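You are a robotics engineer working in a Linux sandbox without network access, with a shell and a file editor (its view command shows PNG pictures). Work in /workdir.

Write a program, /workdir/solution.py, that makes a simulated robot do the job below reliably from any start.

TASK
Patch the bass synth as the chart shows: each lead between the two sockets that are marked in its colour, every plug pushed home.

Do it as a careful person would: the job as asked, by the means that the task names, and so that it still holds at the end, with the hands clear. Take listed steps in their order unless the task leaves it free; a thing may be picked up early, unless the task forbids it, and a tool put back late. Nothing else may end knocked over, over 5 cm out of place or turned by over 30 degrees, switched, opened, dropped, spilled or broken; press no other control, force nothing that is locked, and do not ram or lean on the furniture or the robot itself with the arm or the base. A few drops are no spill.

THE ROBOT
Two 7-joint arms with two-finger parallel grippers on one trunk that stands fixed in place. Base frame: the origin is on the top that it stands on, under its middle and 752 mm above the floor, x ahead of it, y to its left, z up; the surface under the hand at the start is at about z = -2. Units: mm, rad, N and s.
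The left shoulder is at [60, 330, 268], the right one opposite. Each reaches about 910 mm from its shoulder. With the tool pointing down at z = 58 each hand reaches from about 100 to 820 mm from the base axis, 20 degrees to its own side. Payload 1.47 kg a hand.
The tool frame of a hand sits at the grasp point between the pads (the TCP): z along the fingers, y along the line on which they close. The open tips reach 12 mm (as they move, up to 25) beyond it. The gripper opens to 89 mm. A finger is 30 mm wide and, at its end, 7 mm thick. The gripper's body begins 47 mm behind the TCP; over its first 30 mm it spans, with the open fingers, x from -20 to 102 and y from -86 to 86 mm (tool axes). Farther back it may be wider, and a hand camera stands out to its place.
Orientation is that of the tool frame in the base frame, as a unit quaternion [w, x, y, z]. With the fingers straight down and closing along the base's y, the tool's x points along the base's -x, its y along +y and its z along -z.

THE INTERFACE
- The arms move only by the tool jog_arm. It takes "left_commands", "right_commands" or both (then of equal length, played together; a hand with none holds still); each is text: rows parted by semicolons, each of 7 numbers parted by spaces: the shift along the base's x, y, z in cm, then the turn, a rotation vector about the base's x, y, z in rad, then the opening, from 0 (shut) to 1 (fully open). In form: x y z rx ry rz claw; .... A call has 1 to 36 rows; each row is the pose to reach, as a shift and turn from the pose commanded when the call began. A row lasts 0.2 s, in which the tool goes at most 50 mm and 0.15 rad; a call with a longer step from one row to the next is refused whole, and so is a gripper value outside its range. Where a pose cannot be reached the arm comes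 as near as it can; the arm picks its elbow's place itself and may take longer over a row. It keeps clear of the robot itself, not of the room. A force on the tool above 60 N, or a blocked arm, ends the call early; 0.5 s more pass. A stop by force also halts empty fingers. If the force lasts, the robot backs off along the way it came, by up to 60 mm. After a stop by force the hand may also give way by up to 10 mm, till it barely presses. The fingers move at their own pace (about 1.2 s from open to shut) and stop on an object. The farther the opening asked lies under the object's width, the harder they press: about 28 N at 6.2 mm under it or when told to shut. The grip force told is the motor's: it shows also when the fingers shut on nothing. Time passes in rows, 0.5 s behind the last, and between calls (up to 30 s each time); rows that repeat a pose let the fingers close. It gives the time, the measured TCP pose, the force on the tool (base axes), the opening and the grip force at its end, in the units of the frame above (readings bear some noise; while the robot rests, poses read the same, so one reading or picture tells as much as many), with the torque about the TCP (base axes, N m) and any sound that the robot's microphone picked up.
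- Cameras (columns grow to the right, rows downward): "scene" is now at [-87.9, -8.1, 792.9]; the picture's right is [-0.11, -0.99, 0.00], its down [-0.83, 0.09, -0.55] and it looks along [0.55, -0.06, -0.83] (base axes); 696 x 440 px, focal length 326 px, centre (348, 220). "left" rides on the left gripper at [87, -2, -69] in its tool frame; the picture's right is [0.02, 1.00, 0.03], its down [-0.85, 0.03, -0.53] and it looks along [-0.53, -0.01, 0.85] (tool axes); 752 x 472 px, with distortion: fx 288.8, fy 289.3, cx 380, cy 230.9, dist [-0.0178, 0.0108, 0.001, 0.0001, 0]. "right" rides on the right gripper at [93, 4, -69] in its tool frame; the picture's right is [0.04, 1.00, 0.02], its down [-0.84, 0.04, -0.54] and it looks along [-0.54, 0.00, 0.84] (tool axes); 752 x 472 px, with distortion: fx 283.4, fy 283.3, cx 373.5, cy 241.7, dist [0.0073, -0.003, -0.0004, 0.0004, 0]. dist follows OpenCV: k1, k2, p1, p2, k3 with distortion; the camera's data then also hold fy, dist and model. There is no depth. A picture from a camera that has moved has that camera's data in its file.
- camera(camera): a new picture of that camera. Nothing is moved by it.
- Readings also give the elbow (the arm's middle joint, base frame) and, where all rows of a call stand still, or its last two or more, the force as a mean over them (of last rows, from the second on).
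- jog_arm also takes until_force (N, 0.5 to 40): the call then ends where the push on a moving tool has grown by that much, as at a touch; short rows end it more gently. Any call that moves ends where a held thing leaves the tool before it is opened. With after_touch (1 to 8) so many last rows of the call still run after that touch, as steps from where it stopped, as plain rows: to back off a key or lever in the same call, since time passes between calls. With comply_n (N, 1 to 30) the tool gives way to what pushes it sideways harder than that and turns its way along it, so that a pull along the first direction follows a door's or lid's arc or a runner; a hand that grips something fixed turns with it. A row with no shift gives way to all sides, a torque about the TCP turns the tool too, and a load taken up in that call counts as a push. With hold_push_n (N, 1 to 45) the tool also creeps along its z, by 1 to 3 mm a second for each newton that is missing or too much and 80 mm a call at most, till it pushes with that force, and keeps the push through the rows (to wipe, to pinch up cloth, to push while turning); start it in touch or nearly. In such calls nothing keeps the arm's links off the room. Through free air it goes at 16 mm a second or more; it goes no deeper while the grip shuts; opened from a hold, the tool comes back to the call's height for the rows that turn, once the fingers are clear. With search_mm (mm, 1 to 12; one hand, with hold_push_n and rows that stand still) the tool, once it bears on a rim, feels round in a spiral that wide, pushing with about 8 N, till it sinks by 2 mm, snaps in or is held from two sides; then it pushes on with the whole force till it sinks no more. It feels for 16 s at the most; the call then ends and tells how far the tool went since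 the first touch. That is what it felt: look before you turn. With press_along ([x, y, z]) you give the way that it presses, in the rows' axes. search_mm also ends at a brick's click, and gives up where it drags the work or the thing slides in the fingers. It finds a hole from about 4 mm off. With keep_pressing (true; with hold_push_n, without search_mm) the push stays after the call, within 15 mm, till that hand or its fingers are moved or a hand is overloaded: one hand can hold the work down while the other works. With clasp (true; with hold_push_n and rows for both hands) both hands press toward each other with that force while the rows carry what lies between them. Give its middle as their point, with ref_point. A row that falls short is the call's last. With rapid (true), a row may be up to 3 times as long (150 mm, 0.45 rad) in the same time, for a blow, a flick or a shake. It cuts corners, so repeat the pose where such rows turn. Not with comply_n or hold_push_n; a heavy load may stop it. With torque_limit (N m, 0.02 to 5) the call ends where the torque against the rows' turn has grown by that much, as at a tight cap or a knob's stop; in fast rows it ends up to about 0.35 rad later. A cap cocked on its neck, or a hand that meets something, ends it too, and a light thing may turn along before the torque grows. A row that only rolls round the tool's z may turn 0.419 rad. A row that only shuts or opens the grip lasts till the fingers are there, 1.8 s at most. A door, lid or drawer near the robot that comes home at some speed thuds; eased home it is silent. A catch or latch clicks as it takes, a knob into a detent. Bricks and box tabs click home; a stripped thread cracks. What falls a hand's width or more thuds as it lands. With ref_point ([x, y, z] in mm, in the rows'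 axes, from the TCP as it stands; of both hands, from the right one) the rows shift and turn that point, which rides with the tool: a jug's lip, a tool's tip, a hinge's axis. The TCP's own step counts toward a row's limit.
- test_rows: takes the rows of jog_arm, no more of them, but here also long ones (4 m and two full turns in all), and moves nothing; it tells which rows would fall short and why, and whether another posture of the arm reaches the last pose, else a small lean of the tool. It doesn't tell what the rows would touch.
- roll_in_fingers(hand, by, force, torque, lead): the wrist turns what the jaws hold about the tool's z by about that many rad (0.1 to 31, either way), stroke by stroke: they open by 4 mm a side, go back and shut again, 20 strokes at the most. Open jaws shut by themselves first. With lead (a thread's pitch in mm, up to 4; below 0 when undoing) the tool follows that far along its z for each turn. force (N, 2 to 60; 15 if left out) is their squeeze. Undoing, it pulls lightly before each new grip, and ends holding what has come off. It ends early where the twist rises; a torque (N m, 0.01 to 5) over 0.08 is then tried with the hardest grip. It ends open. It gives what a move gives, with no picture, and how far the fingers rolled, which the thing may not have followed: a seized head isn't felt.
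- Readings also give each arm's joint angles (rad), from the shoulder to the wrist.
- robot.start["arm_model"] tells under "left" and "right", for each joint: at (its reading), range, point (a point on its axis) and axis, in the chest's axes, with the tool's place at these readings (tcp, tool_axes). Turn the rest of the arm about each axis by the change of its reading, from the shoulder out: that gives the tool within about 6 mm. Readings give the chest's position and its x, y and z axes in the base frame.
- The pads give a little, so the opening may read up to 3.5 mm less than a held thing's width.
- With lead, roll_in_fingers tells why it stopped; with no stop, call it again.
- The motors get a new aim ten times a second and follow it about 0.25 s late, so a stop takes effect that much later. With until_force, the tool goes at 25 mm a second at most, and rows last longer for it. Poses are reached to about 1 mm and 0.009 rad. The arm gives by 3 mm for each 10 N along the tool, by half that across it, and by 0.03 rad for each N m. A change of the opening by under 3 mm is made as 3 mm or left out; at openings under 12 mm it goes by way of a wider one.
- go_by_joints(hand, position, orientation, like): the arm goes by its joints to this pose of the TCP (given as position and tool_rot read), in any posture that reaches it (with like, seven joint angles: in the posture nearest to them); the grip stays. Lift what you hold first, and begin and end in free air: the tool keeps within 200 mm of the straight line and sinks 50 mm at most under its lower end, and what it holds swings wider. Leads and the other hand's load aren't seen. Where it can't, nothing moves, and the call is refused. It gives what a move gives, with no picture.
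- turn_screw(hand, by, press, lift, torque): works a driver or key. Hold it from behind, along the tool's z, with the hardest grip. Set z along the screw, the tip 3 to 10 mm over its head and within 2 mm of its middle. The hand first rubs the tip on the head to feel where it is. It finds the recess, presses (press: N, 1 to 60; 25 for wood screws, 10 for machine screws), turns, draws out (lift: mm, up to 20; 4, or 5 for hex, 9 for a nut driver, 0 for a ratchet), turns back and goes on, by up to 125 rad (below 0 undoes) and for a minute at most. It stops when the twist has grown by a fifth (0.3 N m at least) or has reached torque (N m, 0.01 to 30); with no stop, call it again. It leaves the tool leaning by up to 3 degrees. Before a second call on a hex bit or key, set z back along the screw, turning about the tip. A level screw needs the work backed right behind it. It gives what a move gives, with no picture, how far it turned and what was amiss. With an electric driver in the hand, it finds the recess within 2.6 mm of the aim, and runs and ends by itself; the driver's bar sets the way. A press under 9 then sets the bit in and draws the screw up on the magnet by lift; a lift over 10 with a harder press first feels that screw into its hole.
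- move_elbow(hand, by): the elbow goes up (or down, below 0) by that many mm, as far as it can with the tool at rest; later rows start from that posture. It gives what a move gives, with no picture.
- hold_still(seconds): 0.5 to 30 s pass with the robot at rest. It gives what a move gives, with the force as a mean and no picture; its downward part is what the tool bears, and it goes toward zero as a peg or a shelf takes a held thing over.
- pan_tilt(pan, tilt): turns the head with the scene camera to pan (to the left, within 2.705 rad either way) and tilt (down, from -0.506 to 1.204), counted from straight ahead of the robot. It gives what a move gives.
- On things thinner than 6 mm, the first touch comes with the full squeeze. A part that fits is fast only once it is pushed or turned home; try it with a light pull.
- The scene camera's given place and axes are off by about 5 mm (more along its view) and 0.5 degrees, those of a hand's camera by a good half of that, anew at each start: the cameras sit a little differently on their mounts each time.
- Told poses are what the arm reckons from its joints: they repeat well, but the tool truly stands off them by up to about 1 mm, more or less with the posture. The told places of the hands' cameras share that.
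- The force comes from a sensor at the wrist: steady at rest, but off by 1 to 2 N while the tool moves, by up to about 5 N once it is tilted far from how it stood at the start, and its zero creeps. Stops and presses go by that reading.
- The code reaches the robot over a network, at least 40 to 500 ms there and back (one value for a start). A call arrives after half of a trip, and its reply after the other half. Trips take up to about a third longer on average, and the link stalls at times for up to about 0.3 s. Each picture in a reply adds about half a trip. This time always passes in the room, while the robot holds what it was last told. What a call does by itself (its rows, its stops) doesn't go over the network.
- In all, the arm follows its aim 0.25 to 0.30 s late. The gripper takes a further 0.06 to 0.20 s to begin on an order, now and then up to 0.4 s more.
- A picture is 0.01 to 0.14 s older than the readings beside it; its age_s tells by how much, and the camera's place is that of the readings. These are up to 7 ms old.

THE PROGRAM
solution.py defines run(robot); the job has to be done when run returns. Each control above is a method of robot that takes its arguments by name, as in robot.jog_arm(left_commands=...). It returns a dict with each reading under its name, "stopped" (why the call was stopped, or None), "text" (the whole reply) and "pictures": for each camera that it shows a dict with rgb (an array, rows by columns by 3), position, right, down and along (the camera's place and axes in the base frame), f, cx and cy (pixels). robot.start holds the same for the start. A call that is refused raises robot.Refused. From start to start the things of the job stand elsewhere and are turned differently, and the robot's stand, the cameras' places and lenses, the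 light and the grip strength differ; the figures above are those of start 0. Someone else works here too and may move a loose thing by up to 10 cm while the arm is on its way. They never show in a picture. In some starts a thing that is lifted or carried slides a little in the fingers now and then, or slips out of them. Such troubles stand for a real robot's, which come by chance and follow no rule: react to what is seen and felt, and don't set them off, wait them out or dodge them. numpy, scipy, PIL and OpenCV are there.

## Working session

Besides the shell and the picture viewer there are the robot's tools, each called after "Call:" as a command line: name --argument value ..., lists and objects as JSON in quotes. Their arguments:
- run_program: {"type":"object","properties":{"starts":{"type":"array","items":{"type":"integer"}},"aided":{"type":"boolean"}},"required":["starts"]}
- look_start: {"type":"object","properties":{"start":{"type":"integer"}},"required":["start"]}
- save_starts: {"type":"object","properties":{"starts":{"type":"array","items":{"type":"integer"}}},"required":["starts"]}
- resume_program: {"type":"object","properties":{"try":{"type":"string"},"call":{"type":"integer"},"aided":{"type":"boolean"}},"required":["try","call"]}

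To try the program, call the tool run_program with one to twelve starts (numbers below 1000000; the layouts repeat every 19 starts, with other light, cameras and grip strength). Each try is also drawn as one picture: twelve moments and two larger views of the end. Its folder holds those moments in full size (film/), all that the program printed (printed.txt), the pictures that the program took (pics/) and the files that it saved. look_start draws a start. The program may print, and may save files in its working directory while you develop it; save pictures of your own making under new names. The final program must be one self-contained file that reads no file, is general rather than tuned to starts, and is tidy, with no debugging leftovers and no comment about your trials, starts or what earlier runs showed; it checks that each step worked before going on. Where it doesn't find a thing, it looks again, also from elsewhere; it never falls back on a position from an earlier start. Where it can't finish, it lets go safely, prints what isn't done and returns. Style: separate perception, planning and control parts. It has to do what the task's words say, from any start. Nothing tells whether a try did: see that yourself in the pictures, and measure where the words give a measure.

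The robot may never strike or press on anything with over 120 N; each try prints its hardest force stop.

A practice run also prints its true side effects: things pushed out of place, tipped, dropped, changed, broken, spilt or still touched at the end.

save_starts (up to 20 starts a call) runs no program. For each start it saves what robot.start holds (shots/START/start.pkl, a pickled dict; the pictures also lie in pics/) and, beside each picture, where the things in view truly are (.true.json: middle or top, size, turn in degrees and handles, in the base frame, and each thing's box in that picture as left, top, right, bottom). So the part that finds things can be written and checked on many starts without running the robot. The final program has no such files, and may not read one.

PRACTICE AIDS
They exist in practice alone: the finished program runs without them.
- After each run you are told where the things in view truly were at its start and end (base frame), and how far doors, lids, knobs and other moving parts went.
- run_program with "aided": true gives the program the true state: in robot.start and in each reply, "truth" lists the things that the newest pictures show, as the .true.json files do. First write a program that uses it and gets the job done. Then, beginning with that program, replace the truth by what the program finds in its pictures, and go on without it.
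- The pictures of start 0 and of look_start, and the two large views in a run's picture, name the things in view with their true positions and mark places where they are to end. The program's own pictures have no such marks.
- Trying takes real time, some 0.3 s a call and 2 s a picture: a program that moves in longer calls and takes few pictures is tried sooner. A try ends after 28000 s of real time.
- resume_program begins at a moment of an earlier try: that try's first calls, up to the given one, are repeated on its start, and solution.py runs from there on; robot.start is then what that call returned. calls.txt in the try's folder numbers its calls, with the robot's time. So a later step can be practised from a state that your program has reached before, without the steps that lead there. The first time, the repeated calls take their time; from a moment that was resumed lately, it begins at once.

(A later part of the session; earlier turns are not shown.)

```bash
cd /workdir && cat src/20_kin.py
```

```text
# ------------------------------------------------------------------ planning

class Kinematics:
    """One arm's joints; all methods take many postures at once."""

    LINK_RADII = np.repeat([65.0, 65.0, 60.0, 55.0, 52.0, 45.0, 72.0, 38.0], 4)

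    def __init__(self, model, chest):
        self.rest = np.array(model["at"])
        self.low, self.high = np.array(model["range"]).T
        self.points = chest.to_base(np.array(model["point"]))
        self.axes = unit(model["axis"]) @ chest.R.T
        tool_axes = Rotation.from_matrix(np.array(model["tool_axes"]).T).as_matrix()
        self.tool = Pose(chest.to_base(np.array(model["tcp"])), chest.R @ tool_axes)

    def forward(self, q):
        """TCP positions, tool axes, and the points and axes of the joints."""
        R, t = np.tile(np.eye(3), (len(q), 1, 1)), np.zeros((len(q), 3))
        points, axes = [], []
        for angle, point, axis in zip((q - self.rest).T, self.points, self.axes):
            points.append(R @ point + t)
            axes.append(R @ axis)
            R = R @ Rotation.from_rotvec(angle[:, None] * axis).as_matrix()
            t = points[-1] - R @ point
        return R @ self.tool.p + t, R @ self.tool.R, np.stack(points, 1), np.stack(axes, 1)

    def poses(self, q):
        return list(map(Pose, *self.forward(q)[:2]))

    def solve(self, poses, q, rounds=40, relax=True):
        """Postures near q that reach the poses, and whether each does.

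        To relax is to keep q's roll of the upper arm and shun the joints' ends, which a jogged arm does not do.
        """
        goal_p, goal_R = np.array([pose.p for pose in poses]), np.array([pose.R for pose in poses])
        seed = q
        for left in range(rounds, 0, -1):
            p, R, points, axes = self.forward(q)
            error = np.c_[(goal_p - p) / 300, rotvec(goal_R @ R.transpose(0, 2, 1))]
            effect = np.concatenate([np.cross(axes, p[:, None] - points) / 300, axes], 2)
            crowded = np.maximum(q - self.high + 0.45, 0) + np.minimum(q - self.low - 0.45, 0)
            wish = (-0.6 * crowded + 0.3 * (seed - q) * (np.arange(7) == 2)) * (relax and left > 6)
            rest = error - np.einsum("nij,ni->nj", effect, wish)
            gram = effect.transpose(0, 2, 1) @ effect + 2e-3 * np.eye(6)
            step = wish + (effect @ np.linalg.solve(gram, rest[..., None]))[..., 0]
            step /= np.maximum(abs(step).max(1, keepdims=True) / 0.4, 1)
            q = np.clip(q + step, self.low + 0.12, self.high - 0.12)
        return q, (norm(error) < 0.004) & (q[:, 3] > 0.6)

    def seeds(self, pose, rolls):
        """Rough postures for the pose; rolling the upper arm turns the shoulder's housing elsewhere."""
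        swing = np.radians(azimuth(pose.p - 200 * pose.R[:, 2] - self.points[0])) * self.axes[0, 2]
        return [[swing - roll, 0.2 * np.cos(roll), roll, 1.9, twist, 1.1, spin]
                for roll in rolls for twist in (-0.7, 0.7) for spin in (-2.2, 0, 2.2) if roll == 0 or swing < 0.3]

    def links(self, q):
        """Centres of the balls of LINK_RADII that cover the arm; the last four are the shoulder's housing."""
        _, R, points, axes = self.forward(q)
        shoulder, upper, elbow, wrist, flange = (points[:, k] for k in (0, 2, 3, 5, 6))
        along = np.einsum("ni,ni->n", elbow - wrist, axes[:, 4])[:, None] * axes[:, 4]
        chain = [(2 * shoulder + upper) / 3, upper, elbow, wrist + 0.7 * along, wrist, flange - 97 * R[..., 2], flange]
        housing = shoulder - 72 * np.sign(shoulder[:, 1:2]) * axes[:, 1]
        rise = unit(upper - shoulder)
        pairs = list(zip(chain, chain[1:])) + [(wrist, wrist), (housing - 40 * rise, housing + 120 * rise)]
        return np.stack([a + (b - a) * share for a, b in pairs for share in (0.25, 0.5, 0.75, 1)], 1)

    def strain(self, q):
        """How awkward postures are: near a joint's end, with elbow or wrist straight, or the elbow swung aside."""
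        room = np.minimum(q - self.low, self.high - q).min(-1)
        straight = 2 * np.maximum(1 - q[..., 3], 0) + 3 * np.maximum(0.3 - abs(q[..., 5]), 0)
        aside = 0.25 * abs(q[..., 2]) + 2 * abs(np.sin(q[..., 1]) * np.sin(q[..., 2]))
        return 4 * np.maximum(0.4 - room, 0) + straight + aside


def joint_distance(a, b):
    return norm((a - b) * [1, 1, 1, 1, 0.7, 0.7, 0.7])


def shortfall(room, wanted):
    """By how much a way has less room than is wanted and than it has at its ends; each row is one step."""
    least = room.reshape(len(room), -1).min(1)
    return max(min(wanted, least[0], least[-1]) - least.min(), 0)


def hand_points(opening, coarse=False):
    """Points all over the hand's surface, densest on the fingers."""
    points = []
    for block in hand_parts(opening):
        spacing = 35 if coarse else 5 if block[..., 2].max() > 0 else 12
        ticks = [np.linspace(0, 1, 2 + int(norm(np.diff(block, axis=k)).max() / spacing)) for k in range(3)]
        shares = np.array([s for s in itertools.product(*ticks) if 0 in s or 1 in s])
        weights = np.stack([1 - shares, shares], -1)
        points.append(np.einsum("ni,nj,nk,ijkd->nd", *weights.transpose(1, 0, 2), block))
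    return np.concatenate(points)


HAND_OUTLINE, HAND_SURFACE = hand_points(50, coarse=True), hand_points(24)


@dataclass
class World:
    """What is known of the work place.

    `filled` are the sockets with a plug in them, `home` or not; `hanging` is where a lead hangs from a hand;
    `loose` has points of each lead that still lies on the table.
    """
    table: float
    synth: Synth = None
    chart: Chart = None
    filled: set = field(default_factory=set)
    home: set = field(default_factory=set)
    hanging: np.ndarray = None
    loose: dict = field(default_factory=dict)

    @property
    def scale(self):
        return self.synth.scale

    def vacate(self, socket):
        self.filled.discard(socket)
        self.home.discard(socket)

    def tether(self, socket):
        """Where the cord ties the plug for that socket once its other plug is in, and how far it reaches."""
        partner = self.chart.partner(socket)
        return (self.synth.upright(partner, 40).centre, 0.78 * CORD * self.scale) if partner in self.filled else None

    def floor(self, points):
        """Height of the table or the panel, whichever lies under the points."""
        return np.where(self.synth.outside(points) < 0, self.synth.origin[2], self.table)

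    def distance(self, points):
        """Distance from the synth, its knobs, the plugs standing in it and the chart."""
        synth, scale = self.synth, self.scale
        local = synth.frame.to_local(points)
        outside = synth.outside(points)
        cheeks = np.maximum(outside, scale * (CASE_HALF - CHEEK_WIDTH) - abs(local[..., 1]))
        least = np.minimum(corner_distance(outside, local[..., 2] + 5),
                           corner_distance(cheeks, local[..., 2] - scale * CHEEK_RISE))
        plugs = SOCKET_VU[[SOCKETS.index(name) for name in self.filled]]
        for places, radius, height in ((KNOB_VU, KNOB_RADIUS + 3, KNOB_HEIGHT + 3),
                                       (plugs, BARREL_RADIUS, BARREL + SLEEVE)):
            if len(places):
                level = cKDTree(places * scale).query(local[..., :2])[0] - radius * scale
                least = np.minimum(least, corner_distance(level, local[..., 2] - height * scale))
        if self.chart is not None:
            least = np.minimum(least, self.chart.distance(points) - 5 - 7 * ramp(points[..., 2], 80, 200))
        return least

    def room(self, pose, socket=None):
        """The clearance of a hand that works down among the things, on the plug in that socket if one is named."""
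        points = pose.to_base(HAND_SURFACE)
        others = replace(self, filled=self.filled - {socket})
        return min(others.distance(points).min(), points[:, 2].min() - self.table + 5)

    def headroom(self, points):
        """Distance from all that a hand in passing keeps clear of, arching cords included."""
        least = np.minimum(self.distance(points), points[..., 2] - self.table - 30)
        for socket in self.filled:
            least = np.minimum(least, norm(points - self.synth.upright(socket, 0).centre) - self.scale * CORD / 2)
        return least

    def clear_of_cords(self, pose, direction=Z):
        """The first pose along the direction from which the hand can pass freely."""
        lifts = np.outer(np.arange(0, 300, 10), direction)
        clear = self.headroom(pose.to_base(HAND_OUTLINE) + lifts[:, None]).min(1) > 10
        return pose.shifted(lifts[clear.argmax() if clear.any() else -1])


@dataclass
class Course:
    """Poses that an arm can pass through in a row, with its postures at the two ends."""
    poses: list
    first: np.ndarray
    last: np.ndarray
    cost: float
    detail: object


class Planner:
    """Finds postures and ways for one arm."""

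    def __init__(self, side, kinematics, world):
        self.sign, self.kinematics, self.world = SIDES[side], kinematics, world
        self.other_arm = None

    def arm_clearance(self, q):
        """The clearance of the arm, and that of its shoulder's housing, which may come close to the chart."""
        links = self.kinematics.links(q)
        distance = np.minimum(self.world.distance(links), links[..., 2] - self.world.table)
        distance = np.minimum(distance, self.other_arm.distance(links) - 20)
        distance -= Kinematics.LINK_RADII
        return distance[:, :-4].min(1), distance[:, -4:].min(1)

    def courses(self, options):
        """All ways for the arm to follow the options, each (poses, cost, detail) with as many poses."""
        chart = self.world.chart
        rolls = (0, -0.6, -1.1, -2.6) if chart and chart.distance(self.kinematics.points[0]) < 135 else (0,)
        trials = [(option, seed) for option in options for seed in self.kinematics.seeds(option[0][-1], rolls)]
        if not trials:
            return []
        q, postures, works = np.array([seed for _, seed in trials]), [], True
        for k in reversed(range(len(options[0][0]))):
            poses = [option[0][k] for option, _ in trials]
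            q, reached = self.kinematics.solve(poses, q, 10 if postures else 40, relax=not postures)
            works = works & reached & (abs(q - postures[-1]).max(1) < 1.2 if postures else True)
            postures.append(q)
        clearance, housing = np.min([self.arm_clearance(q) for q in postures], 0)
        effort = self.kinematics.strain(np.array(postures)).max(0)
        effort += 1.5 * ramp(clearance, 45, 5) + np.interp(housing, [-20, 0, 11, 22], [8, 3.6, 0.6, 0])
        found, known = [], set()
        for k in np.flatnonzero(works & (clearance > 5)):
            poses, cost, detail = trials[k][0]
            key = (id(poses), *np.round(postures[0][k] / 0.4))
            if key not in known:
                known.add(key)
                found.append(Course(poses, postures[-1][k], postures[0][k], cost + effort[k], detail))
        return found

    def risk(self, postures, tether):
        """What speaks against going straight through the postures; a tether (point, length) limits the way."""
        world = self.world
        q = np.concatenate([np.linspace(a, b, 4 + int(joint_distance(a, b) / 0.18))
                            for a, b in zip(postures, postures[1:])])
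        p, R, _, _ = self.kinematics.forward(q)
        hand = HAND_OUTLINE @ R.transpose(0, 2, 1) + p[:, None]
        clearance, housing = self.arm_clearance(q)
        solids = [clearance, world.distance(hand), hand[..., 2] - world.table, self.other_arm.distance(hand)]
        if any(shortfall(room, 8) > 2 for room in solids):
            return np.inf
        risk = sum(shortfall(room, 25) for room in solids) / 8
        risk += shortfall(housing, 8) / 3 + shortfall(world.headroom(hand), 15) / 8
        if world.hanging is not None:
            risk += shortfall(norm((hand - world.hanging)[..., :2]), 70) / 5
        if tether is not None:
            winding = norm(rotvec(R[1:] @ R[:-1].transpose(0, 2, 1))).sum()
            risk += shortfall(tether[1] - norm(p - tether[0]), 0) / 8 + 5 * max(winding - 2.8, 0)
        return risk

    def detours(self, start, end, count):
        """Ways from one posture to another with that many stops: over the straight way, or off it at random."""
        if not count:
            return [[start, end]]
        between = np.linspace(start, end, 5)[[[2], [1, 3], [0, 2, 4]][count - 1]]
        p, R, _, _ = self.kinematics.forward(between)
        line = np.linspace(*self.kinematics.forward(np.array([start, end]))[0], 5)[[[2], [1, 3], [0, 2, 4]][count - 1]]
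        choices = [self.kinematics.solve(list(map(Pose, places + lift * Z, R)), between, 16)[0]
                   for lift in (0, 40, 90, 160) for places in (line, p)]
        aside = np.random.default_rng(count).normal(0, 0.4, (12, 1, 7))
        choices += list(np.clip(between + aside, self.kinematics.low + 0.2, self.kinematics.high - 0.2))
        return [[start, *stops, end] for stops in choices if stops[:, 3].min() > 0.5]

    @staticmethod
    def effort(course, way, tether):
        """The cost of a course with the way to it; a hand tied by a cord must not go a long way round."""
        return course.cost + (0.8 if tether else 0.3) * sum(map(joint_distance, way, way[1:]))

    def best_way(self, start, courses, tether):
        """The best of the courses for an arm in that posture, and the postures that lead to it."""
        courses = sorted(courses, key=lambda course: self.effort(course, [start, course.first], tether))
        best, least = (None, []), np.inf
        for count, course in itertools.product(range(4), courses[:10]):
            if self.effort(course, [start, course.first], tether) + 0.4 * count < least:
                for way in self.detours(start, course.first, count):
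                    cost = self.effort(course, way, tether) + 0.4 * count
                    if cost < least and (cost := cost + self.risk(way, tether)) < least:
                        best, least = (course, way), cost
        return best

    def viewpoints(self, target, distances, facings, tilts):
        """Poses that put the target amid the free part of the picture; earlier choices are preferred."""
        options = []
        for choice in itertools.product(enumerate(distances), enumerate(facings), enumerate(tilts)):
            ranks, (distance, facing, tilt) = zip(*choice)
            R = attitude(facing, tilt)
            pose = Pose(target - R @ [90 - 0.29 * distance, 0, 0.956 * distance - 69], R)
            if self.world.headroom(pose.to_base(HAND_OUTLINE)).min() > 15:
                options.append(([pose], 0.5 * sum(ranks), None))
        return self.courses(options)
```

```bash
cd /workdir && cat src/21_plan.py src/13_plugs.py
```

```text
def seat(lean, depth):
    """A plug in the tool's frame, its pin `lean` degrees from x toward z and its axis `depth` within the fingers."""
    cos, sin = np.cos(np.radians(lean)), np.sin(np.radians(lean))
    axis, inward = np.array([cos, 0, sin]), np.array([sin, 0, -cos]) * np.sign(cos)
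    corner = np.array([-FINGER_HALF * np.sign(round(inward[0], 3)), 0, fingertip(0)])
    return Plug(corner + depth * inward + 1.5 * axis, axis)


def hand_on(plug, held, facing, roll=0.0):
    """The tool's pose in which the plug sits as `held`, with the camera's side toward `facing`."""
    across = turn(plug.axis, roll) @ heading(facing - 90)
    across = unit(across - (across @ plug.axis) * plug.axis)
    R = np.c_[plug.axis, across, np.cross(plug.axis, across)] @ np.c_[held.axis, Y, np.cross(held.axis, Y)].T
    return Pose(plug.centre - R @ held.centre, R)


def depth_of(held):
    """How far the fingers reach past the axis of a plug that points out of them."""
    return np.cross(held.centre - [-FINGER_HALF, 0, fingertip(0)], Y) @ held.axis


def can_insert(held):
    """Whether a plug so held can be stood upright in a socket with the hand clear of the panel."""
    return held.axis[0] > 0 and held.axis[2] > 0.79 and 0 < depth_of(held) < 22


def behind(pose):
    """The level direction toward the camera's side of the hand."""
    return heading(azimuth(pose.R[:, 0]))


def way_to(standing, swivel=0.0):
    """The poses from which a plug is brought down to where it stands in its socket."""
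    return [standing.shifted(160 * Z + 60 * behind(standing)).swivelled(swivel), standing.shifted(85 * Z)]


def catching_spot(synth, socket, sign, misses):
    """Where a plug for that socket is caught: above all cords, and after misses more to the catcher's side."""
    x, y, z = synth.socket(socket)
    return np.array([np.clip(x - 60, 480, 530), sign * np.clip(sign * y, -20 + 45 * misses, 90), z + 245])


def likely_hole(misses):
    """Where to try a pin next, toward the camera and across; each miss has these two and how deep the pin got.

    A picture tells the distance least well; a plug farther from the camera also hangs lower, and beside its hole
    the pin sinks a little into the rim.
    """
    places = level_grid(np.zeros(3), 18, 0.5)[..., :2]
    apart = norm(places[..., None, :] - misses[:, :2])
    misfit = misses[:, 2] - 1.5 * ramp(apart, 3.3, 2) + 0.23 * places[..., :1]
    shared = misfit.sum(-1) / max(len(misses), 1)
    odds = np.prod((0.01 + ramp(apart, 0.7, 2.2)) / (1 + ((misfit - shared[..., None]) / 0.5) ** 2), -1)
    odds /= (1 + (shared / 1.2) ** 2) ** 2 * (1 + norm((places - [-2, 0]) / [4.5, 1.6]) ** 2) ** 2.5
    return places.reshape(-1, 2)[ndimage.gaussian_filter(odds, 2).argmax()]


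PICK_SEAT, CATCH_SEAT, PUSH_SEAT = seat(60, 6), seat(56, 12), seat(70, 13)
# Each of these leaves more room than the one before between the hand's back and the cord of a hanging plug.
CATCH_SEATS = [CATCH_SEAT, seat(54, 10), seat(52.5, 8)]


@dataclass
class Grasp:
    """A way to take a lying plug."""
    plug: Plug
    held: Plug
    roll: float

    @property
    def pose(self):
        return hand_on(self.plug, self.held, azimuth(self.plug.axis) + 180 * (self.held.axis[0] < 0), self.roll)

    @property
    def away(self):
        """The direction in which the hand leaves the plug, square to it."""
        return self.pose.R @ np.cross(Y, self.held.axis) * np.sign(self.held.axis[0])


class PlugPlanner(Planner):
    """The courses by which an arm can do each step with a plug."""

    def grasps(self, plugs, views, tried):
        """From high above down onto one of the lying plugs; poses like those tried before are avoided."""
        world, options = self.world, []
        for plug in plugs:
            flat = plug.axis[2] == 0
            clutter = finger_room(views, plug)[1]
            for lean, roll in itertools.product((60, 56, 30, 0, -30, 150, 180, 210),
                                                (0, 8, -8) if flat else range(-160, 181, 20)):
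                grasp = Grasp(plug, seat(lean, BARREL_RADIUS * world.scale - 0.7 if flat else 7), roll)
                pose = grasp.pose
                hover = pose.shifted(45 * grasp.away)
                if pose.R[2, 2] > -0.3 or min(world.room(pose.shifted(3 * Z)), world.room(hover)) < 4.5:
                    continue
                cost = 4 * (not can_insert(grasp.held)) + 0.3 * (lean == 56) + (14 if flat else 2) * abs(pose.R[2, 1])
                cost += 14 * clutter + 8 * max(0.85 - plug.quality, 0)
                cost += sum(1 + 3 * (norm(rotvec(old.R @ pose.R.T)) < 0.3)
                            for old in tried if norm(old.p - pose.p) < 25)
                options.append(([world.clear_of_cords(hover.shifted(80 * Z)), hover, pose], cost, grasp))
        return self.courses(sorted(options, key=lambda option: option[1])[:30])

    def dangles(self, held, pose, spot, misses):
        """Up from the pose with the plug in hand, and across until the lead's other plug hangs at the spot."""
        options, best_facing = [], (60, 110, 25)[misses % 3]
        for facing, tilt, flip in itertools.product(range(-30, 121, 30), (45, 60, 75, 90), (0, 1)):
            R = attitude(-self.sign * facing + 180 * flip, -tilt if flip else tilt)
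            pin = R @ held.axis
            bend = np.arccos(np.clip(pin[2], -1, 1)) / (np.pi / 2)
            if bend > 1.2:
                continue
            hang = 75 * bend * heading(azimuth(pin)) + (CORD + BARREL + 2 * SLEEVE - 37 * bend ** 2) * Z
            end = Pose(spot + self.world.scale * hang - R @ held.centre, R)
            for share in (1, 0.75, 0.5):
                hoisted = end.shifted(share * (pose.p - end.p) * [1, 1, 0])
                options.append(([hoisted, end], 2 * (1 - share) + abs(facing - best_facing) / 45, None))
        upright = hand_on(Plug(spot, -Z), CATCH_SEAT, self.world.synth.yaw + 180 + 20 * self.sign)
        courses = self.courses(options)
        for later in sorted(self.courses([([upright], 0, None)]), key=lambda course: course.cost)[:1]:
            for course in courses:
                course.cost += max(joint_distance(course.last, later.last) - 2, 0)
        return courses

    def _at_socket(self, held, socket, way_in, margin=2.0, asides=range(-90, 61, 6)):
        """Through the poses `way_in(pose, swivel)` to the pose in which the plug stands in the socket.

        The hand may be swivelled while it is high up, where its wrist would else be at the end of its range.
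        """
        synth, options = self.world.synth, []
        for aside in asides:
            facing = synth.yaw + 180 + self.sign * aside
            pose = hand_on(synth.upright(socket, DETENT), held, facing)
            pushed = hand_on(synth.upright(socket, 0), PUSH_SEAT, facing)
            room = min(self.world.room(pose, socket), self.world.room(pushed, socket))
            for swivel in (0, 20, 40) if room > margin else ():
                cost = abs(aside) / 25 + 2 * ramp(room, 7, 2) + swivel / 30
                options.append((way_in(pose, self.sign * swivel) + [pose], cost, facing))
        return self.courses(options)

    def catches(self, spot, socket):
        """Past two viewpoints to a plug that hangs at the spot, and on with it to the socket."""
        def way_in(pose, swivel):
            turned, catch = (hand_on(Plug(spot, -Z), CATCH_SEAT, azimuth(behind(pose)) + swivel - self.sign * aside)
                             for aside in (15, 0))
            views = [view.shifted(110 * behind(view) + 70 * Z + self.sign * aside * view.R[:, 1])
                     for view, aside in ((turned, 40), (catch, -30))]
            return views + [catch] + way_to(pose, swivel)

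        return self._at_socket(CATCH_SEAT, socket, way_in, margin=3.5, asides=range(-42, 31, 6))

    def insertions(self, held, socket):
        """Down to the socket, best with the hand turned away from where the cord arches."""
        synth, partner = self.world.synth, self.world.chart.partner(socket)
        courses = self._at_socket(held, socket, way_to)
        if partner in self.world.filled:
            arch = azimuth(synth.socket(partner) - synth.socket(socket))
            for course in courses:
                course.cost += 4 * ramp(abs(wrap(course.detail - arch)), 85, 40)
        return courses

    def push_seat(self, q, socket, facing):
        """The most upright grip in which the arm, from that posture, gets the plug home without stretching."""
        seats = [seat(lean, 13) for lean in (70, 66, 62, 59)]
        poses = [hand_on(self.world.synth.upright(socket, 0), held, facing) for held in seats]
        q, reached = self.kinematics.solve(poses, np.tile(q, (len(seats), 1)), 10, relax=False)
        room = np.array([self.world.room(pose, socket) for pose in poses])
        cost = ~reached + ramp(q[:, 3], 1, 0.6) + ramp(self.arm_clearance(q)[0], 15, -15) + ramp(room, 2, -2)
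        return seats[np.argmin(cost + 0.1 * np.arange(len(seats)))]

    def crossings(self, held, pose, socket):
        """Past the front of the lead's other plug to its far side: that way round, the cord is not twisted."""
        other = self.world.synth.socket(self.world.chart.partner(socket))
        attitudes = (pose.R, attitude(-60 * self.sign, 45), attitude(-80 * self.sign, 30))
        return self.courses([([Pose(other + [ahead, -self.sign * past, 290] - R @ held.centre, R)], -past / 50, None)
                             for ahead, past, R in itertools.product((100, 140), (20, 60), attitudes)])

    def reaches(self, socket):
        """With empty fingers to the plug that stands in the socket, from its side."""
        def way_in(pose, swivel):
            return [self.world.clear_of_cords(pose.shifted(20 * behind(pose)).swivelled(swivel), -pose.R[:, 2])]

        return self._at_socket(seat(64, 13), socket, way_in)

    def escorts(self, held, pose, twin_path, facing, misses):
        """Beside the other hand on its way, so that the cord leads away from that hand with little slack."""
        options, apart = [], (0.85 - 0.08 * misses) * CORD * self.world.scale
        for rank, (ahead, aside) in enumerate(((0.7, 0.4), (0.7, 0.8), (0.45, 0.5), (0.4, 0.9))):
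            offset = turn(Z, facing + 180) @ unit([ahead, self.sign * aside, 1]) * apart
            for share in (0, 0.4, 1):
                R = pose.toward(Pose(pose.p, attitude(-40 * self.sign, 65)), share).R
                poses = [Pose(place + offset - R @ held.centre, R) for place in twin_path]
                options.append((poses, share + 0.5 * rank, None))
        return self.courses(options)

    def hold_downs(self, socket):
        """Down with shut fingers onto the panel, beside the hand that pulls a plug out of the socket."""
        world, options = self.world, []
        u = SOCKET_VU[SOCKETS.index(socket), 1]
        for apart, facing, tilt in itertools.product((105, 125, 145, 180), (30, 60, 90, 120), (-10, -20, -30)):
            R = attitude(world.synth.yaw + self.sign * facing, tilt)
            place = world.synth.point([-66, u + self.sign * apart], 3)
            pose = Pose(place - fingertip(0) * R[:, 2], R)
            if world.synth.outside(place) < -10 and world.room(pose.shifted(5 * Z)) > 3:
                options.append(([world.clear_of_cords(pose, -R[:, 2]), pose], apart / 50 + tilt / 20, None))
        return self.courses(options)

    def resting_places(self):
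        """Ways for a plug to lie on the table, clear of the other leads, from which this arm can take it up well."""
        world, options = self.world, []
        taken = cKDTree(np.vstack([world.synth.origin, *world.loose.values()]))
        for v, u, yaw in itertools.product((-190, -130, -70), (240, 300, 360, 420), range(0, 360, 45)):
            centre = world.synth.point([v, self.sign * u], BARREL_RADIUS - CASE_HEIGHT)
            poses = [Grasp(Plug(centre, heading(yaw + off)), PICK_SEAT, 0).pose for off in (-20, 20, 0)]
            if min(world.distance(pose.to_base(HAND_OUTLINE)).min() for pose in poses) > 25:
                free = taken.query(centre + np.outer([-30, 0, 35], heading(yaw)))[0].min()
                options.append((poses, 4 * ramp(free, 40, 5), Plug(centre, heading(yaw))))
        return self.courses(options)

    def set_downs(self, held, pose):
        """Down with the plug in hand to a resting place, pin first, so that the cord trails behind it."""
        now, options = held.to_base(pose), []
        for place in self.resting_places():
            plug = place.detail
            cost = place.cost + norm((plug.centre - now.centre)[:2]) / 250 + 0.5 * norm(plug.axis - now.axis)
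            way = np.clip(now.centre[2] - plug.centre[2], 110, 300) * (Z - 0.5 * plug.axis)
            for rise in (3, 20, 45):
                end = Grasp(plug, held, 0).pose.shifted(rise * Z)
                if self.world.room(end) > 6:
                    options.append(([self.world.clear_of_cords(end.shifted(way)), end], cost + rise / 15, None))
                    break
        return self.courses(sorted(options, key=lambda option: option[1])[:40])


# Points of a plug's coloured outline from the middle of its barrel: along, across, the edge's taper there, and the
# weights for a free plug and for a gripped one, whose sides are mirrored in the pads.
PLUG_SIDES = np.array([(t, s * r, *rest) for s in (1, -1) for t, r, *rest in (
    (11, 7, 0, 1, 0), (6, 7, 0, 1, 0), (0, 7, 0, 1, 0), (-5, 7, 0, 1, 0), (-10, 7, 0, 1, 0), (-14.3, 6.15, 1, 1, 0),
    (-15.1, 5.35, 2, 1, 2), (-18.5, 4.15, 0, 0.8, 0.5), (-21, 3.8, 0, 0.8, 0.5), (-24, 3.35, 0, 0.8, 0.5),
    (-25.9, 2.7, 9, 0, 2))])
PLUG_END = np.array([(14, s * r, *rest) for s in (1, -1) for r, *rest in ((5.5, 1.3, 0), (4, 1.3, 1), (1.5, 1.3, 2))])


def outline_match(view, layer, centres, axes, scale, reach, gripped):
    """From 0 to 1: how well the layer has edges along the outlines of plugs so placed."""
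    centres, axes = centres[:, None], axes[:, None]
    sight = unit(centres + scale * BARREL / 2 * axes - view.camera.p)
    slant = (sight * axes).sum(-1, keepdims=True)
    across, ahead = unit(np.cross(axes, sight)), unit(axes - slant * sight)
    t, r, taper, *side_weights = PLUG_SIDES.T[..., None]
    sides, side_normals = t * axes + r * across, unit(np.sign(r) * across - taper * ahead)
    t, r, *end_weights = PLUG_END.T[..., None]
    bulge = -np.sign(slant) * unit(sight - slant * axes) * np.sqrt(BARREL_RADIUS ** 2 - r ** 2)
    points = centres + scale * np.concatenate([sides, t * axes + r * across + bulge], 1)
    reach = reach * np.maximum(1, 1.15 * view.depth(centres) / view.focal[0])[..., None]
    normals = reach * np.concatenate([side_normals, np.sign(t) * ahead], 1)
    contrast = view.sample(layer, points - normals) - view.sample(layer, points + normals)
    end_on = ramp(abs(slant).ravel(), 0.85, 1)
    return np.average(contrast, 1, np.r_[side_weights[gripped], end_weights[gripped]].ravel()) * (1 - 0.4 * end_on)


def slanting(yaw, rise):
    return heading(yaw) * np.cos(np.radians(rise)) + Z * np.sin(np.radians(rise))


def square_to(axis):
    """Two directions square to the axis and to each other."""
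    return np.linalg.svd(axis[None])[2][1:]


class PlugFinder:
    """Finds plugs of one colour by fitting their outline to one or more pictures.

    A placing is a plug's centre and axis in one row.
    """

    def __init__(self, views, colour, world, gripped=False):
        self.views, self.colour, self.world, self.gripped = views, colour, world, gripped
        self.radius = BARREL_RADIUS * world.scale
        self.layers = [cv2.GaussianBlur(view.cover(colour), (0, 0), 0.8) for view in views]

    def lying(self):
        """The plugs that lie about, the clearest first."""
        plugs = []
        for view in self.views:
            for pixel in self._thick_spots(view):
                if all(norm(view.pixel(plug.centre) - pixel) > 16 * view.focal[0] / view.depth(plug.centre)
                       for plug in plugs):
                    plug = self._settle(self._along_ray(view, pixel))
                    if plug.quality > 0.6 and self.world.distance(plug.centre) > 3:
                        plugs.append(plug)
        for plug in plugs:
            plug.quality -= 0.15 * (self._seen(plug.centre[None]).sum() < 2)
        plugs.sort(key=lambda plug: -plug.quality)
        return [plug for k, plug in enumerate(plugs) if all(norm(plug.centre - p.centre) > 11 for p in plugs[:k])]

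    def again(self, plug):
        """A lying plug seen from nearer by."""
        axes = [turn(Z, yaw) @ plug.axis for yaw in range(-24, 25, 8)]
        plug = self._best(level_grid(plug.centre, 8, 2).reshape(-1, 3), axes)
        return self._polish(plug, [X, Y], [0.06 * np.cross(Z, plug.axis)])

    def hanging(self, around):
        """A plug that hangs on its cord near that point."""
        points = (level_grid(around, 100, 2.5)[..., None, :] + np.arange(-70, 71, 2.5)[:, None] * Z).reshape(-1, 3)
        for view in self.views:
            size = view.sample(self._thickness(view), points) * view.depth(points) / view.focal[0] / self.radius
            points = points[(0.6 < size) & (size < 1.6)]
        axes = [-Z] + [slanting(yaw, -76) for yaw in range(0, 360, 60)]
        plug = self._best(np.vstack([around, points[::1 + len(points) // 3000]]), axes)
        return self._polish(plug, np.eye(3), 0.08 * square_to(plug.axis))

    def shifted(self, plug, directions, spans):
        """A plug that can only have shifted along the directions, by up to the spans."""
        shifts = np.array(list(itertools.product(*[np.arange(-span, span + 0.1) for span in spans])))
        return self._polish(self._best(plug.centre + shifts @ directions, [plug.axis]), 0.4 * np.array(directions))

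    def ranged(self, plug):
        """A plug close before the camera; its size in the picture tells how far away it is."""
        sight = unit(plug.centre - self.views[0].camera.p)
        across = unit(np.cross(plug.axis, sight))
        plug = self.shifted(plug, [plug.axis, across], [12, 3])
        fits = [self._polish(Plug(plug.centre + farther * sight, plug.axis), [0.5 * plug.axis, 0.3 * across, sight])
                for farther in range(-12, 13, 4)]
        return max(fits, key=lambda fit: self._sharp_score(np.r_[fit.centre, fit.axis][None]))

    def _seen(self, points):
        return np.array([(view.sample(view.open, points) > 0.5) & ~self.world.synth.hides(points, view.camera.p)
                         for view in self.views])

    def _score(self, placings, reach):
        centres, axes = placings[:, :3], unit(placings[:, 3:])
        seen = self._seen(centres)
        matches = [outline_match(view, layer, centres, axes, self.world.scale, reach, self.gripped)
                   for view, layer in zip(self.views, self.layers)]
        afloat = centres[:, 2] > self.world.floor(centres) + self.radius + 5
        return (matches * seen).sum(0) / np.maximum(seen.sum(0), 1 + afloat * (len(self.views) > 1))

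    def _sharp_score(self, placings):
        return self._score(placings, 1.9) + self._score(placings, 0.7)

    def _best(self, centres, axes, slides=(0,)):
        placings = np.concatenate([np.c_[centres + slide * axis, np.tile(axis, (len(centres), 1))]
                                   for axis in axes for slide in slides])
        scores = [self._score(part, 2.6) for part in np.array_split(placings, 1 + len(placings) // 2000)]
        return Plug(*np.split(placings[np.concatenate(scores).argmax()], 2))

    def _polish(self, plug, shifts, swings=np.zeros((0, 3))):
        """The best fit that steps of the centre and of the axis along the given vectors lead to."""
        start, steps = np.r_[plug.centre, plug.axis], block_diag(shifts, swings)
        counts, _ = climb(lambda x: self._sharp_score(start + x @ steps), np.zeros(len(steps)), np.ones(len(steps)), 5)
        best = start + counts @ steps
        return Plug(best[:3], unit(best[3:]), self._score(best[None], 1.9)[0])

    def _settle(self, plug):
        """The best fit near this plug; it is taken to lie flat unless another placing fits clearly better."""
        if self._seen(plug.centre[None]).sum() > 1:
            plug = self._polish(plug, np.diag([1.5, 1.5, 2.5]), 0.14 * square_to(plug.axis))
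        flat = Plug(np.r_[plug.centre[:2], self.world.floor(plug.centre) + self.radius], heading(azimuth(plug.axis)))
        flat = self._polish(flat, [2 * X, 2 * Y], [0.1 * np.cross(Z, flat.axis)])
        return flat if flat.quality > plug.quality - 0.04 or plug.centre[2] < flat.centre[2] + 3 else plug

    def _thickness(self, view):
        mask = (view.cover(self.colour) * view.open > 0.5).astype(np.uint8)
        return cv2.GaussianBlur(cv2.distanceTransform(mask, cv2.DIST_L2, cv2.DIST_MASK_PRECISE), (0, 0), 1)

    def _thick_spots(self, view):
        """Pixels where the colour is too wide for a cord."""
        thickness, spots = self._thickness(view), []
        for row, col in peaks(thickness[20:-20, 20:-20], 2.5, 10) + 20:
            point = view.at_height([col, row], self.world.table + self.radius)
            size = thickness[row, col] * view.depth(point) / view.focal[0] / self.radius
            if 0.62 < size < 2 and self.world.synth.outside(point) < 560 and point[0] > 120:
                spots.append((-view.chroma[row, col], col, row))
        return [np.array(spot[1:]) for spot in sorted(spots)[:14]]

    def _along_ray(self, view, pixel):
        """The best of many placings along the ray through a pixel."""
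        levels = self.world.table + self.radius + np.arange(0, 140, CASE_HEIGHT * self.world.scale / 16)
        centres = np.array([view.at_height(pixel, z) for z in levels])
        filled = np.array([other.sample(layer, centres) > 0.5 for other, layer in zip(self.views, self.layers)])
        likely = (filled | ~self._seen(centres)).all(0) & (self.world.distance(centres) > 0)
        likely[0] = True
        axes = [slanting(yaw, rise) for yaw in range(0, 360, 15) for rise in (0, 30, -30, -65)]
        return self._best(centres[likely], axes, (-7, -3.5, 0, 3.5, 7))


def shows_bare(view, synth, socket):
    """Whether the socket's mouth shows, which a plug that is home would hide."""
    points = synth.socket(socket) + 2.5 * heading(np.arange(0, 360, 45)) + 2 * Z
    return view.sample(view.open, points).min() > 0.5 and view.sample(view.any_lead(), points).mean() < 0.3


def finger_room(views, plug):
    """The opening with which the fingers come down on the least cord beside a lying plug, and how much that is."""
    across = heading(azimuth(plug.axis) + 90)
    leads, choices = [view.any_lead() for view in views], []
    for opening, drawback in ((28, 0), (22, 0.02), (36, 0.03), (44, 0.06)):
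        sides = np.outer([1, -1], opening / 2 + np.arange(-1, 10)).reshape(-1, 1, 1)
        points = plug.centre - 3 * Z + sides * across + np.arange(-16, 15, 2)[:, None] * plug.axis
        covered = np.min([view.sample(layer, points) for view, layer in zip(views, leads)], 0)
        choices.append((drawback + covered.mean(), opening))
    return min(choices)[::-1]
```

```bash
cd /workdir && cat src/30_arm.py src/40_survey.py; cat dg3.py t38.py t39.py t37.py; cat ed.py
```

```text
# ------------------------------------------------------------------- control

class Arm:
    """Moves one arm and takes its pictures.

    `aim` is the pose last commanded, `held` the plug in the fingers, in the tool's frame;
    `force` and `moment` have come to act on the tool since the last tare; `snapped` tells if a snap was heard since.
    """

    TUG = 4.0

    def __init__(self, robot, side, world):
        self.robot, self.side, self.sign = robot, side, SIDES[side]
        chest = Pose(np.array(robot.start["chest position"]), np.array(robot.start["chest axes"]).T)
        self.kinematics = Kinematics(robot.start["arm_model"][side], chest)
        self.planner = PlugPlanner(side, self.kinematics, world)
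        self.calibration, self.idle, self.snapped, self.text = Calibration(), np.zeros(6), False, ""
        self._note(robot.start)
        self.aim, self.opening, self.held, self.parked = self.pose, FULL_OPENING, None, False

    @property
    def other(self):
        return self.planner.other_arm

    def _note(self, reply):
        w, x, y, z = reply[f"{self.side}_tool_rot"]
        self.pose = Pose(np.array(reply[f"{self.side}_position"]), Rotation.from_quat([x, y, z, w]).as_matrix())
        self.q = np.array(reply[f"{self.side}_joint angles"])
        self.load = np.r_[reply[f"{self.side}_force"], reply[f"{self.side}_moment"]]
        self.force, self.moment = np.split(self.load - self.idle, 2)
        self.width = reply[f"{self.side}_gripper_width"]

    def tare(self):
        self.idle, self.force, self.moment, self.snapped = self.load, np.zeros(3), np.zeros(3), False

    def _call(self, control, **arguments):
        """Use one of the robot's controls; true if it ran to its end."""
        reply = control(**arguments)
        self.text = reply["text"]
        self.snapped |= "snap" in self.text
        for arm in (self, self.other):
            arm._note(reply)
        for arm in (self, self.other):
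            if arm.held and arm.width < 9:
                arm.held, self.aim, self.other.aim = None, self.pose, self.other.pose
                raise Setback("a plug slipped out of the fingers")
        return not (reply["stopped"] or "out of reach" in self.text)

    def _rows(self, poses):
        rows = [[*(pose.p - self.aim.p) / 10, *rotvec(pose.R @ self.aim.R.T), self.opening / FULL_OPENING]
                for pose in poses]
        return "; ".join(" ".join(f"{value:.5f}" for value in row) for row in rows)

    def distance(self, points):
        """How far the points are from this arm and its hand, less a margin."""
        links = cdist(points.reshape(-1, 3), self.kinematics.links(self.q[None])[0]) - Kinematics.LINK_RADII
        hand = cKDTree(self.pose.to_base(HAND_OUTLINE)).query(points, distance_upper_bound=200)[0]
        return np.minimum(links.min(1).reshape(hand.shape), hand) - 15

    def look(self):
        picture = self.robot.camera(camera=self.side)["pictures"][self.side]
        view = View(picture, self.side, self.pose, self.width)
        view.calibrate(self.calibration)
        if self.planner.world.chart:
            view.overlook(self.planner.world.chart.drawing)
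        return view

    def jog(self, *poses, opening=None, step=30.0, rest=0, escorted=False, **how):
        """Go straight through the poses and stay for `rest` rows; true if nothing cut the move short.

        If escorted, and the other hand holds the same lead, that one shifts along.
        """
        if opening is not None:
            self.opening = opening
        path, self.parked = [], False
        for start, end in zip((self.aim,) + poses, poses or (self.aim,)):
            count = int(max(norm(end.p - start.p) / step, norm(rotvec(end.R @ start.R.T)) / 0.11)) + 1
            path += [start.toward(end, (k + 1) / count) for k in range(count)]
        path += path[-1:] * rest
        for first in range(0, len(path), 36):
            parts = {self: path[first:first + 36]}
            if escorted and self.held and self.other.held:
                parts[self.other] = [self.other.aim.shifted(pose.p - self.aim.p) for pose in parts[self]]
            commands = {f"{arm.side}_commands": arm._rows(part) for arm, part in parts.items()}
            done = self._call(self.robot.jog_arm, **commands, **how)
            for arm, part in parts.items():
                arm.aim = part[-1] if done else arm.pose
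            if not done:
                return False
        return True

    def move(self, *poses, **how):
        """Like jog, from free air: what the arm stands off its aim is made up for."""
        self.aim = self.pose
        return self.jog(*poses, **how)

    def ease(self, *poses, **how):
        """Like move, but slowly, and stopping at a touch or at the tug of a cord."""
        return self.move(*poses, until_force=self.TUG, **how)

    def press(self, height, force, stride):
        """Go straight down or up with up to that force, giving way sideways; true if the height or a snap ends it."""
        way, snapped = np.sign(height - self.pose.p[2]), self.snapped
        for _ in range(25):
            before, step = self.pose.p[2], min(stride, 0.5 * (force + way * self.force[2]))
            freely = self.jog(self.aim.shifted(0.3 * self.force * [1, 1, 0] + way * step * Z), rest=1)
            if way * (self.pose.p[2] - height) > 0 or self.snapped != snapped:
                return True
            if not freely or abs(self.pose.p[2] - before) < 0.15 and -way * self.force[2] > 0.75 * force:
                break
        return False

    def grip(self, opening):
        if opening != self.opening:
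            self.jog(opening=opening)

    def rise(self, direction=Z):
        """Draw the hand out of the cords; one that has caught on it is slipped off sideways."""
        for attempt in range(10):
            clear = self.planner.world.clear_of_cords(self.pose, direction)
            if norm(clear.p - self.pose.p) < 15 or self.ease(clear, escorted=True):
                return
            slack = self.pose.shifted(-8 * direction)
            self.ease(slack, escorted=True)
            self.ease(slack.shifted(-40 * turn(Z, 110 * attempt) @ behind(slack)), escorted=True)
        raise Setback(f"the {self.side} hand is caught in the cords")

    def swing(self, q, pose):
        """Go by the joints to the pose in that posture; false if the robot can't."""
        x, y, z, w = Rotation.from_matrix(pose.R).as_quat().tolist()
        try:
            done = self._call(self.robot.go_by_joints, hand=self.side, position=pose.p.tolist(),
                              orientation=[w, x, y, z], like=q.tolist())
        except self.robot.Refused:
            return False
        self.aim, self.parked = self.pose, False
        return done

    def glide(self, q, pose, escorted=False):
        """Like swing, but gently enough for a lead in the fingers."""
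        start = self.pose
        if self.ease(*self.kinematics.poses(np.linspace(self.q, q, 4)[1:-1]), pose, escorted=escorted):
            if abs(q - self.q).max() > 0.3:
                self.swing(q, pose)
            return True
        if "out of reach" in self.text:
            return False
        self.ease(start.toward(self.pose, max(1 - 30 / (1 + norm(start.p - self.pose.p)), 0)), escorted=escorted)
        raise Setback("the lead has caught on something")

    def travel(self, courses, tether=None, **how):
        """Go to the beginning of the best of the courses that can be reached, and return that one."""
        if not self.held:
            self.rise()
        go, strides = (self.glide, np.full(7, 0.8)) if self.held else (self.swing, np.r_[np.full(6, 0.95), 7])
        for _ in range(4):
            course, way = self.planner.best_way(self.q, courses, tether)
            if course is None:
                break
            stops = np.concatenate([np.linspace(a, b, 2 + int(max(abs(b - a) / strides)))[1:]
                                    for a, b in zip(way, way[1:])])
            poses = self.kinematics.poses(stops)[:-1] + course.poses[:1]
            if all(go(q, pose, **how) for q, pose in zip(stops, poses)):
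                return course
            courses = [other for other in courses if other is not course]
        raise Setback(f"the {self.side} arm found no way")

    def park(self):
        """Draw the arm back to its own side, as far out as there is room."""
        if not self.parked:
            places = (480, 400, 320) if self.planner.world.chart else (280,)
            self.travel(self.planner.courses([
                ([Pose(np.array([320.0, out * self.sign, 340.0]), attitude(facing, 0))], -out / 300, None)
                for out in places for facing in range(0, 360, 60)]))
            self.parked = True


def both_arms(robot, world):
    left, right = (Arm(robot, side, world) for side in SIDES)
    left.planner.other_arm, right.planner.other_arm = right, left
    return [left, right]


class Survey:
    """Finds the synth, reads the chart and calibrates the hand cameras."""

    # Distance, facing (for the left hand; mirrored for the right) and tilt of the views of the panel.
    PANEL_VIEWS = [(200, -130, 35), (190, 165, -10), (310, 95, -12), (210, 80, 30), (310, 20, 30)]

    def __init__(self, robot, arms, world):
        self.robot, self.arms, self.world = robot, arms, world

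    def run(self):
        """Fill in what is known of the world; gives the look of the panel."""
        world = self.world
        world.synth = self.spot_synth()
        near, far = sorted(self.arms, key=lambda arm: -arm.sign * world.synth.origin[1])
        if far.pose.p[1] * far.sign < 300:
            far.park()
        chart_views = self.view_chart(near)
        far.parked = False
        far.park()
        panel_views = self.view_panel(near)
        near.park()
        panel_views += self.view_panel(far)
        rough = next(filter(None, (find_synth(view, world.synth.origin[2]) for view in panel_views)), world.synth)
        world.synth, calibrations = fit_survey(panel_views, rough)
        world.table = world.synth.origin[2] - CASE_HEIGHT * world.scale
        for arm in self.arms:
            arm.calibration = calibrations[arm.side]
        for view in chart_views:
            view.calibrate(near.calibration)
        world.chart = read_chart(chart_views) or world.chart
        for colour in world.chart.patch:
            world.loose[colour] = np.concatenate([lead_points(view, colour, world.synth) for view in panel_views])
        return PanelPrint(panel_views, world.synth)

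    def spot_synth(self):
        z = self.world.table + CASE_HEIGHT
        pictures = self.robot.start["pictures"]
        views = [View(pictures[arm.side], arm.side, arm.pose) for arm in self.arms] + [View(pictures["scene"])]
        for view in views:
            if synth := find_synth(view, z):
                return synth
        for pan in (0.0, 0.35, -0.35):
            self.robot.pan_tilt(pan=pan, tilt=0.9)
            for arm in self.arms:
                arm.move(arm.pose.shifted([0, 60 * arm.sign, 25]))
            scene = View(self.robot.camera(camera="scene")["pictures"]["scene"])
            for view in [scene] + [arm.look() for arm in self.arms]:
                if synth := find_synth(view, z):
                    return synth
        raise Setback("the synth was not found")

    def view_chart(self, arm):
        """Look behind the synth until two pictures agree on the chart."""
        behind = self.world.synth.point([-270, 0], 25)
        views = []
        for sideways, facing, distance in ((0, 175, 300), (0, 155, 320), (-1, 170, 360), (1, 170, 360), (-1, 150, 400)):
            target = behind * [1, 0.5, 1] + 90 * sideways * arm.sign * Y
            facings = -arm.sign * (facing - np.array([0, 8, 16]))
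            try:
                arm.travel(arm.planner.viewpoints(target, [distance], facings, [58, 50]))
            except Setback:
                continue
            views.append(arm.look())
            self.world.chart = read_chart(views)
            if self.world.chart:
                return views
        raise Setback("the chart could not be read")

    def view_panel(self, arm):
        views = []
        for distance, facing, tilt in self.PANEL_VIEWS:
            facings = arm.sign * (facing + np.array([0, -15, 15, -30, 30]))
            try:
                arm.travel(arm.planner.viewpoints(self.world.synth.origin, [distance, distance + 30], facings,
                                                  [tilt, tilt + 12, tilt - 12]))
            except Setback:
                continue
            views.append(arm.look())
        return views
import sys,sim,lib
from lib import *
_g=PlugPlanner.grasps
def g(s,plugs,views,tried):
    r=_g(s,plugs,views,tried)
    if not r:
        w=s.world
        for p in plugs:
            print(p.centre,p.axis,w.synth.outside(p.centre),w.chart.distance(p.centre))
            for lean in (60,30,0,-30,-55,150,180,210,235):
                o=[]
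                for roll in (0,8,-8,18,-18,28,-28):
                    G=Grasp(p,seat(lean,6.3),roll); o.append('%4.0f/%3.0f'%(w.room(G.pose.shifted(3*Z)),w.room(G.pose.shifted(45*G.away))))
                print(lean,*o)
        sys.exit()
    return r
PlugPlanner.grasps=g
sim.trial(int(sys.argv[1]))
import re,glob,numpy as np
for d in sorted(glob.glob('runs/018_*')+glob.glob('runs/02[3-9]_*')):
    try: t=open(d+'/log.txt').read()
    except Exception: continue
    out=[]
    for part in t.split('===== ')[1:]:
        h=re.findall(r'> hanging .*?\] (\[[^\]]*\]) q([\d.]+)\)\n(#\d+ \S+ \w catch)?',part)
        used=[(eval(a),float(q)) for a,q,c in h if c]
        if used: out.append(f"{part[0]}:{len(h)}w q{used[0][1]:.2f} x{used[0][0][0]:+.2f} {len(used)}t{len(re.findall('pic v.*catch',part))}")
    print(d[-4:],*[f'{o:24}' for o in out])
import os; os.environ['OMP_NUM_THREADS']=os.environ['OPENBLAS_NUM_THREADS']='1'
from off import *
import re
old=View.cover
def mk(win,lo,hi):
    def cover(self, colour):
        tint = (self.chroma * self.hue_match(colour) * ramp(self.saturation, 0.15, 0.35)).astype(np.float32)
        window = np.ones((5, 5), np.uint8)
        vivid = ramp(cv2.dilate(self.saturation * (tint > 25), window), 0.42, 0.55)
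        top=np.maximum(cv2.dilate(tint, window), lo*cv2.dilate(tint, np.ones((win,win),np.uint8)))
        return vivid * ramp(tint / np.maximum(top, 40), 0.15, 0.75)
    return cover
V=[old,mk(15,.6,0),mk(15,.8,0)]
rows={}
for d in sorted(glob.glob('runs/023_*')):
    L=open(d+'/log.txt').read().split('\n'); pics=[]; seen=set()
    for i,l in enumerate(L):
        if l.startswith('====='): c=l.split()[1]
        if ' pic v' in l: pics.append(l.split()[1])
        kind=l.split()[1] if l.startswith('   > ') else ''
        if (kind=='hanging' and 'catch' in L[i+1] or kind in('lying','again')) and (c,kind) not in seen:
            seen.add((c,kind))
            m=re.search(r'Plug\(\[([^\]]*)\] (\[[^\]]*\])',l)
            if not m: continue
            x=np.r_[np.array(m[1].split(),float),eval(m[2])][None]
            vs=[load(f'{d}/{p}.pkl') for p in pics[-1 if kind=='again' else -2:]]; w=world_of(vs[-1]); q=[]
            for f in V:
                View.cover=f; q.append(PlugFinder(vs,c,w)._score(x,1.9)[0])
            rows.setdefault((kind,c),[]).append(q)
np.set_printoptions(precision=2)
for k in sorted(rows): a=np.array(rows[k]); print(k,'mean',a.mean(0),'min',a.min(0))
from off import *
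d,c=sys.argv[1:3]; ims=[]
for n in sys.argv[3:]:
    v=load(glob.glob(f'{d}/v{int(n):04d}_*.pkl')[0]); print(v.name,v.gains.round(2).tolist(),{k:round(h) for k,h in v.hues.items()})
    px=v.pixel(v.tool.to_base(CATCH_SEAT.centre)) if 'catch' in v.name else v.pixel(np.array([545.,-22,280]))
    ims.append(np.vstack([crop(x,px,55,3) for x in (v.rgb,grey(v.cover(c)),grey(v.hue_match(c)*ramp(v.saturation,0,1)))]))
cv2.imwrite('v/t.jpg',np.hstack(ims)[...,::-1])
def sub(f,a,b,n=1):
    f='src/'+f; s=open(f).read(); assert a in s,(f,a); open(f,'w').write(s.replace(a,b,n))
def between(f,a,b,new):
    f='src/'+f; s=open(f).read(); i=s.index(a); j=s.index(b,i+1) if b else len(s); open(f,'w').write(s[:i]+new+s[j:])
```

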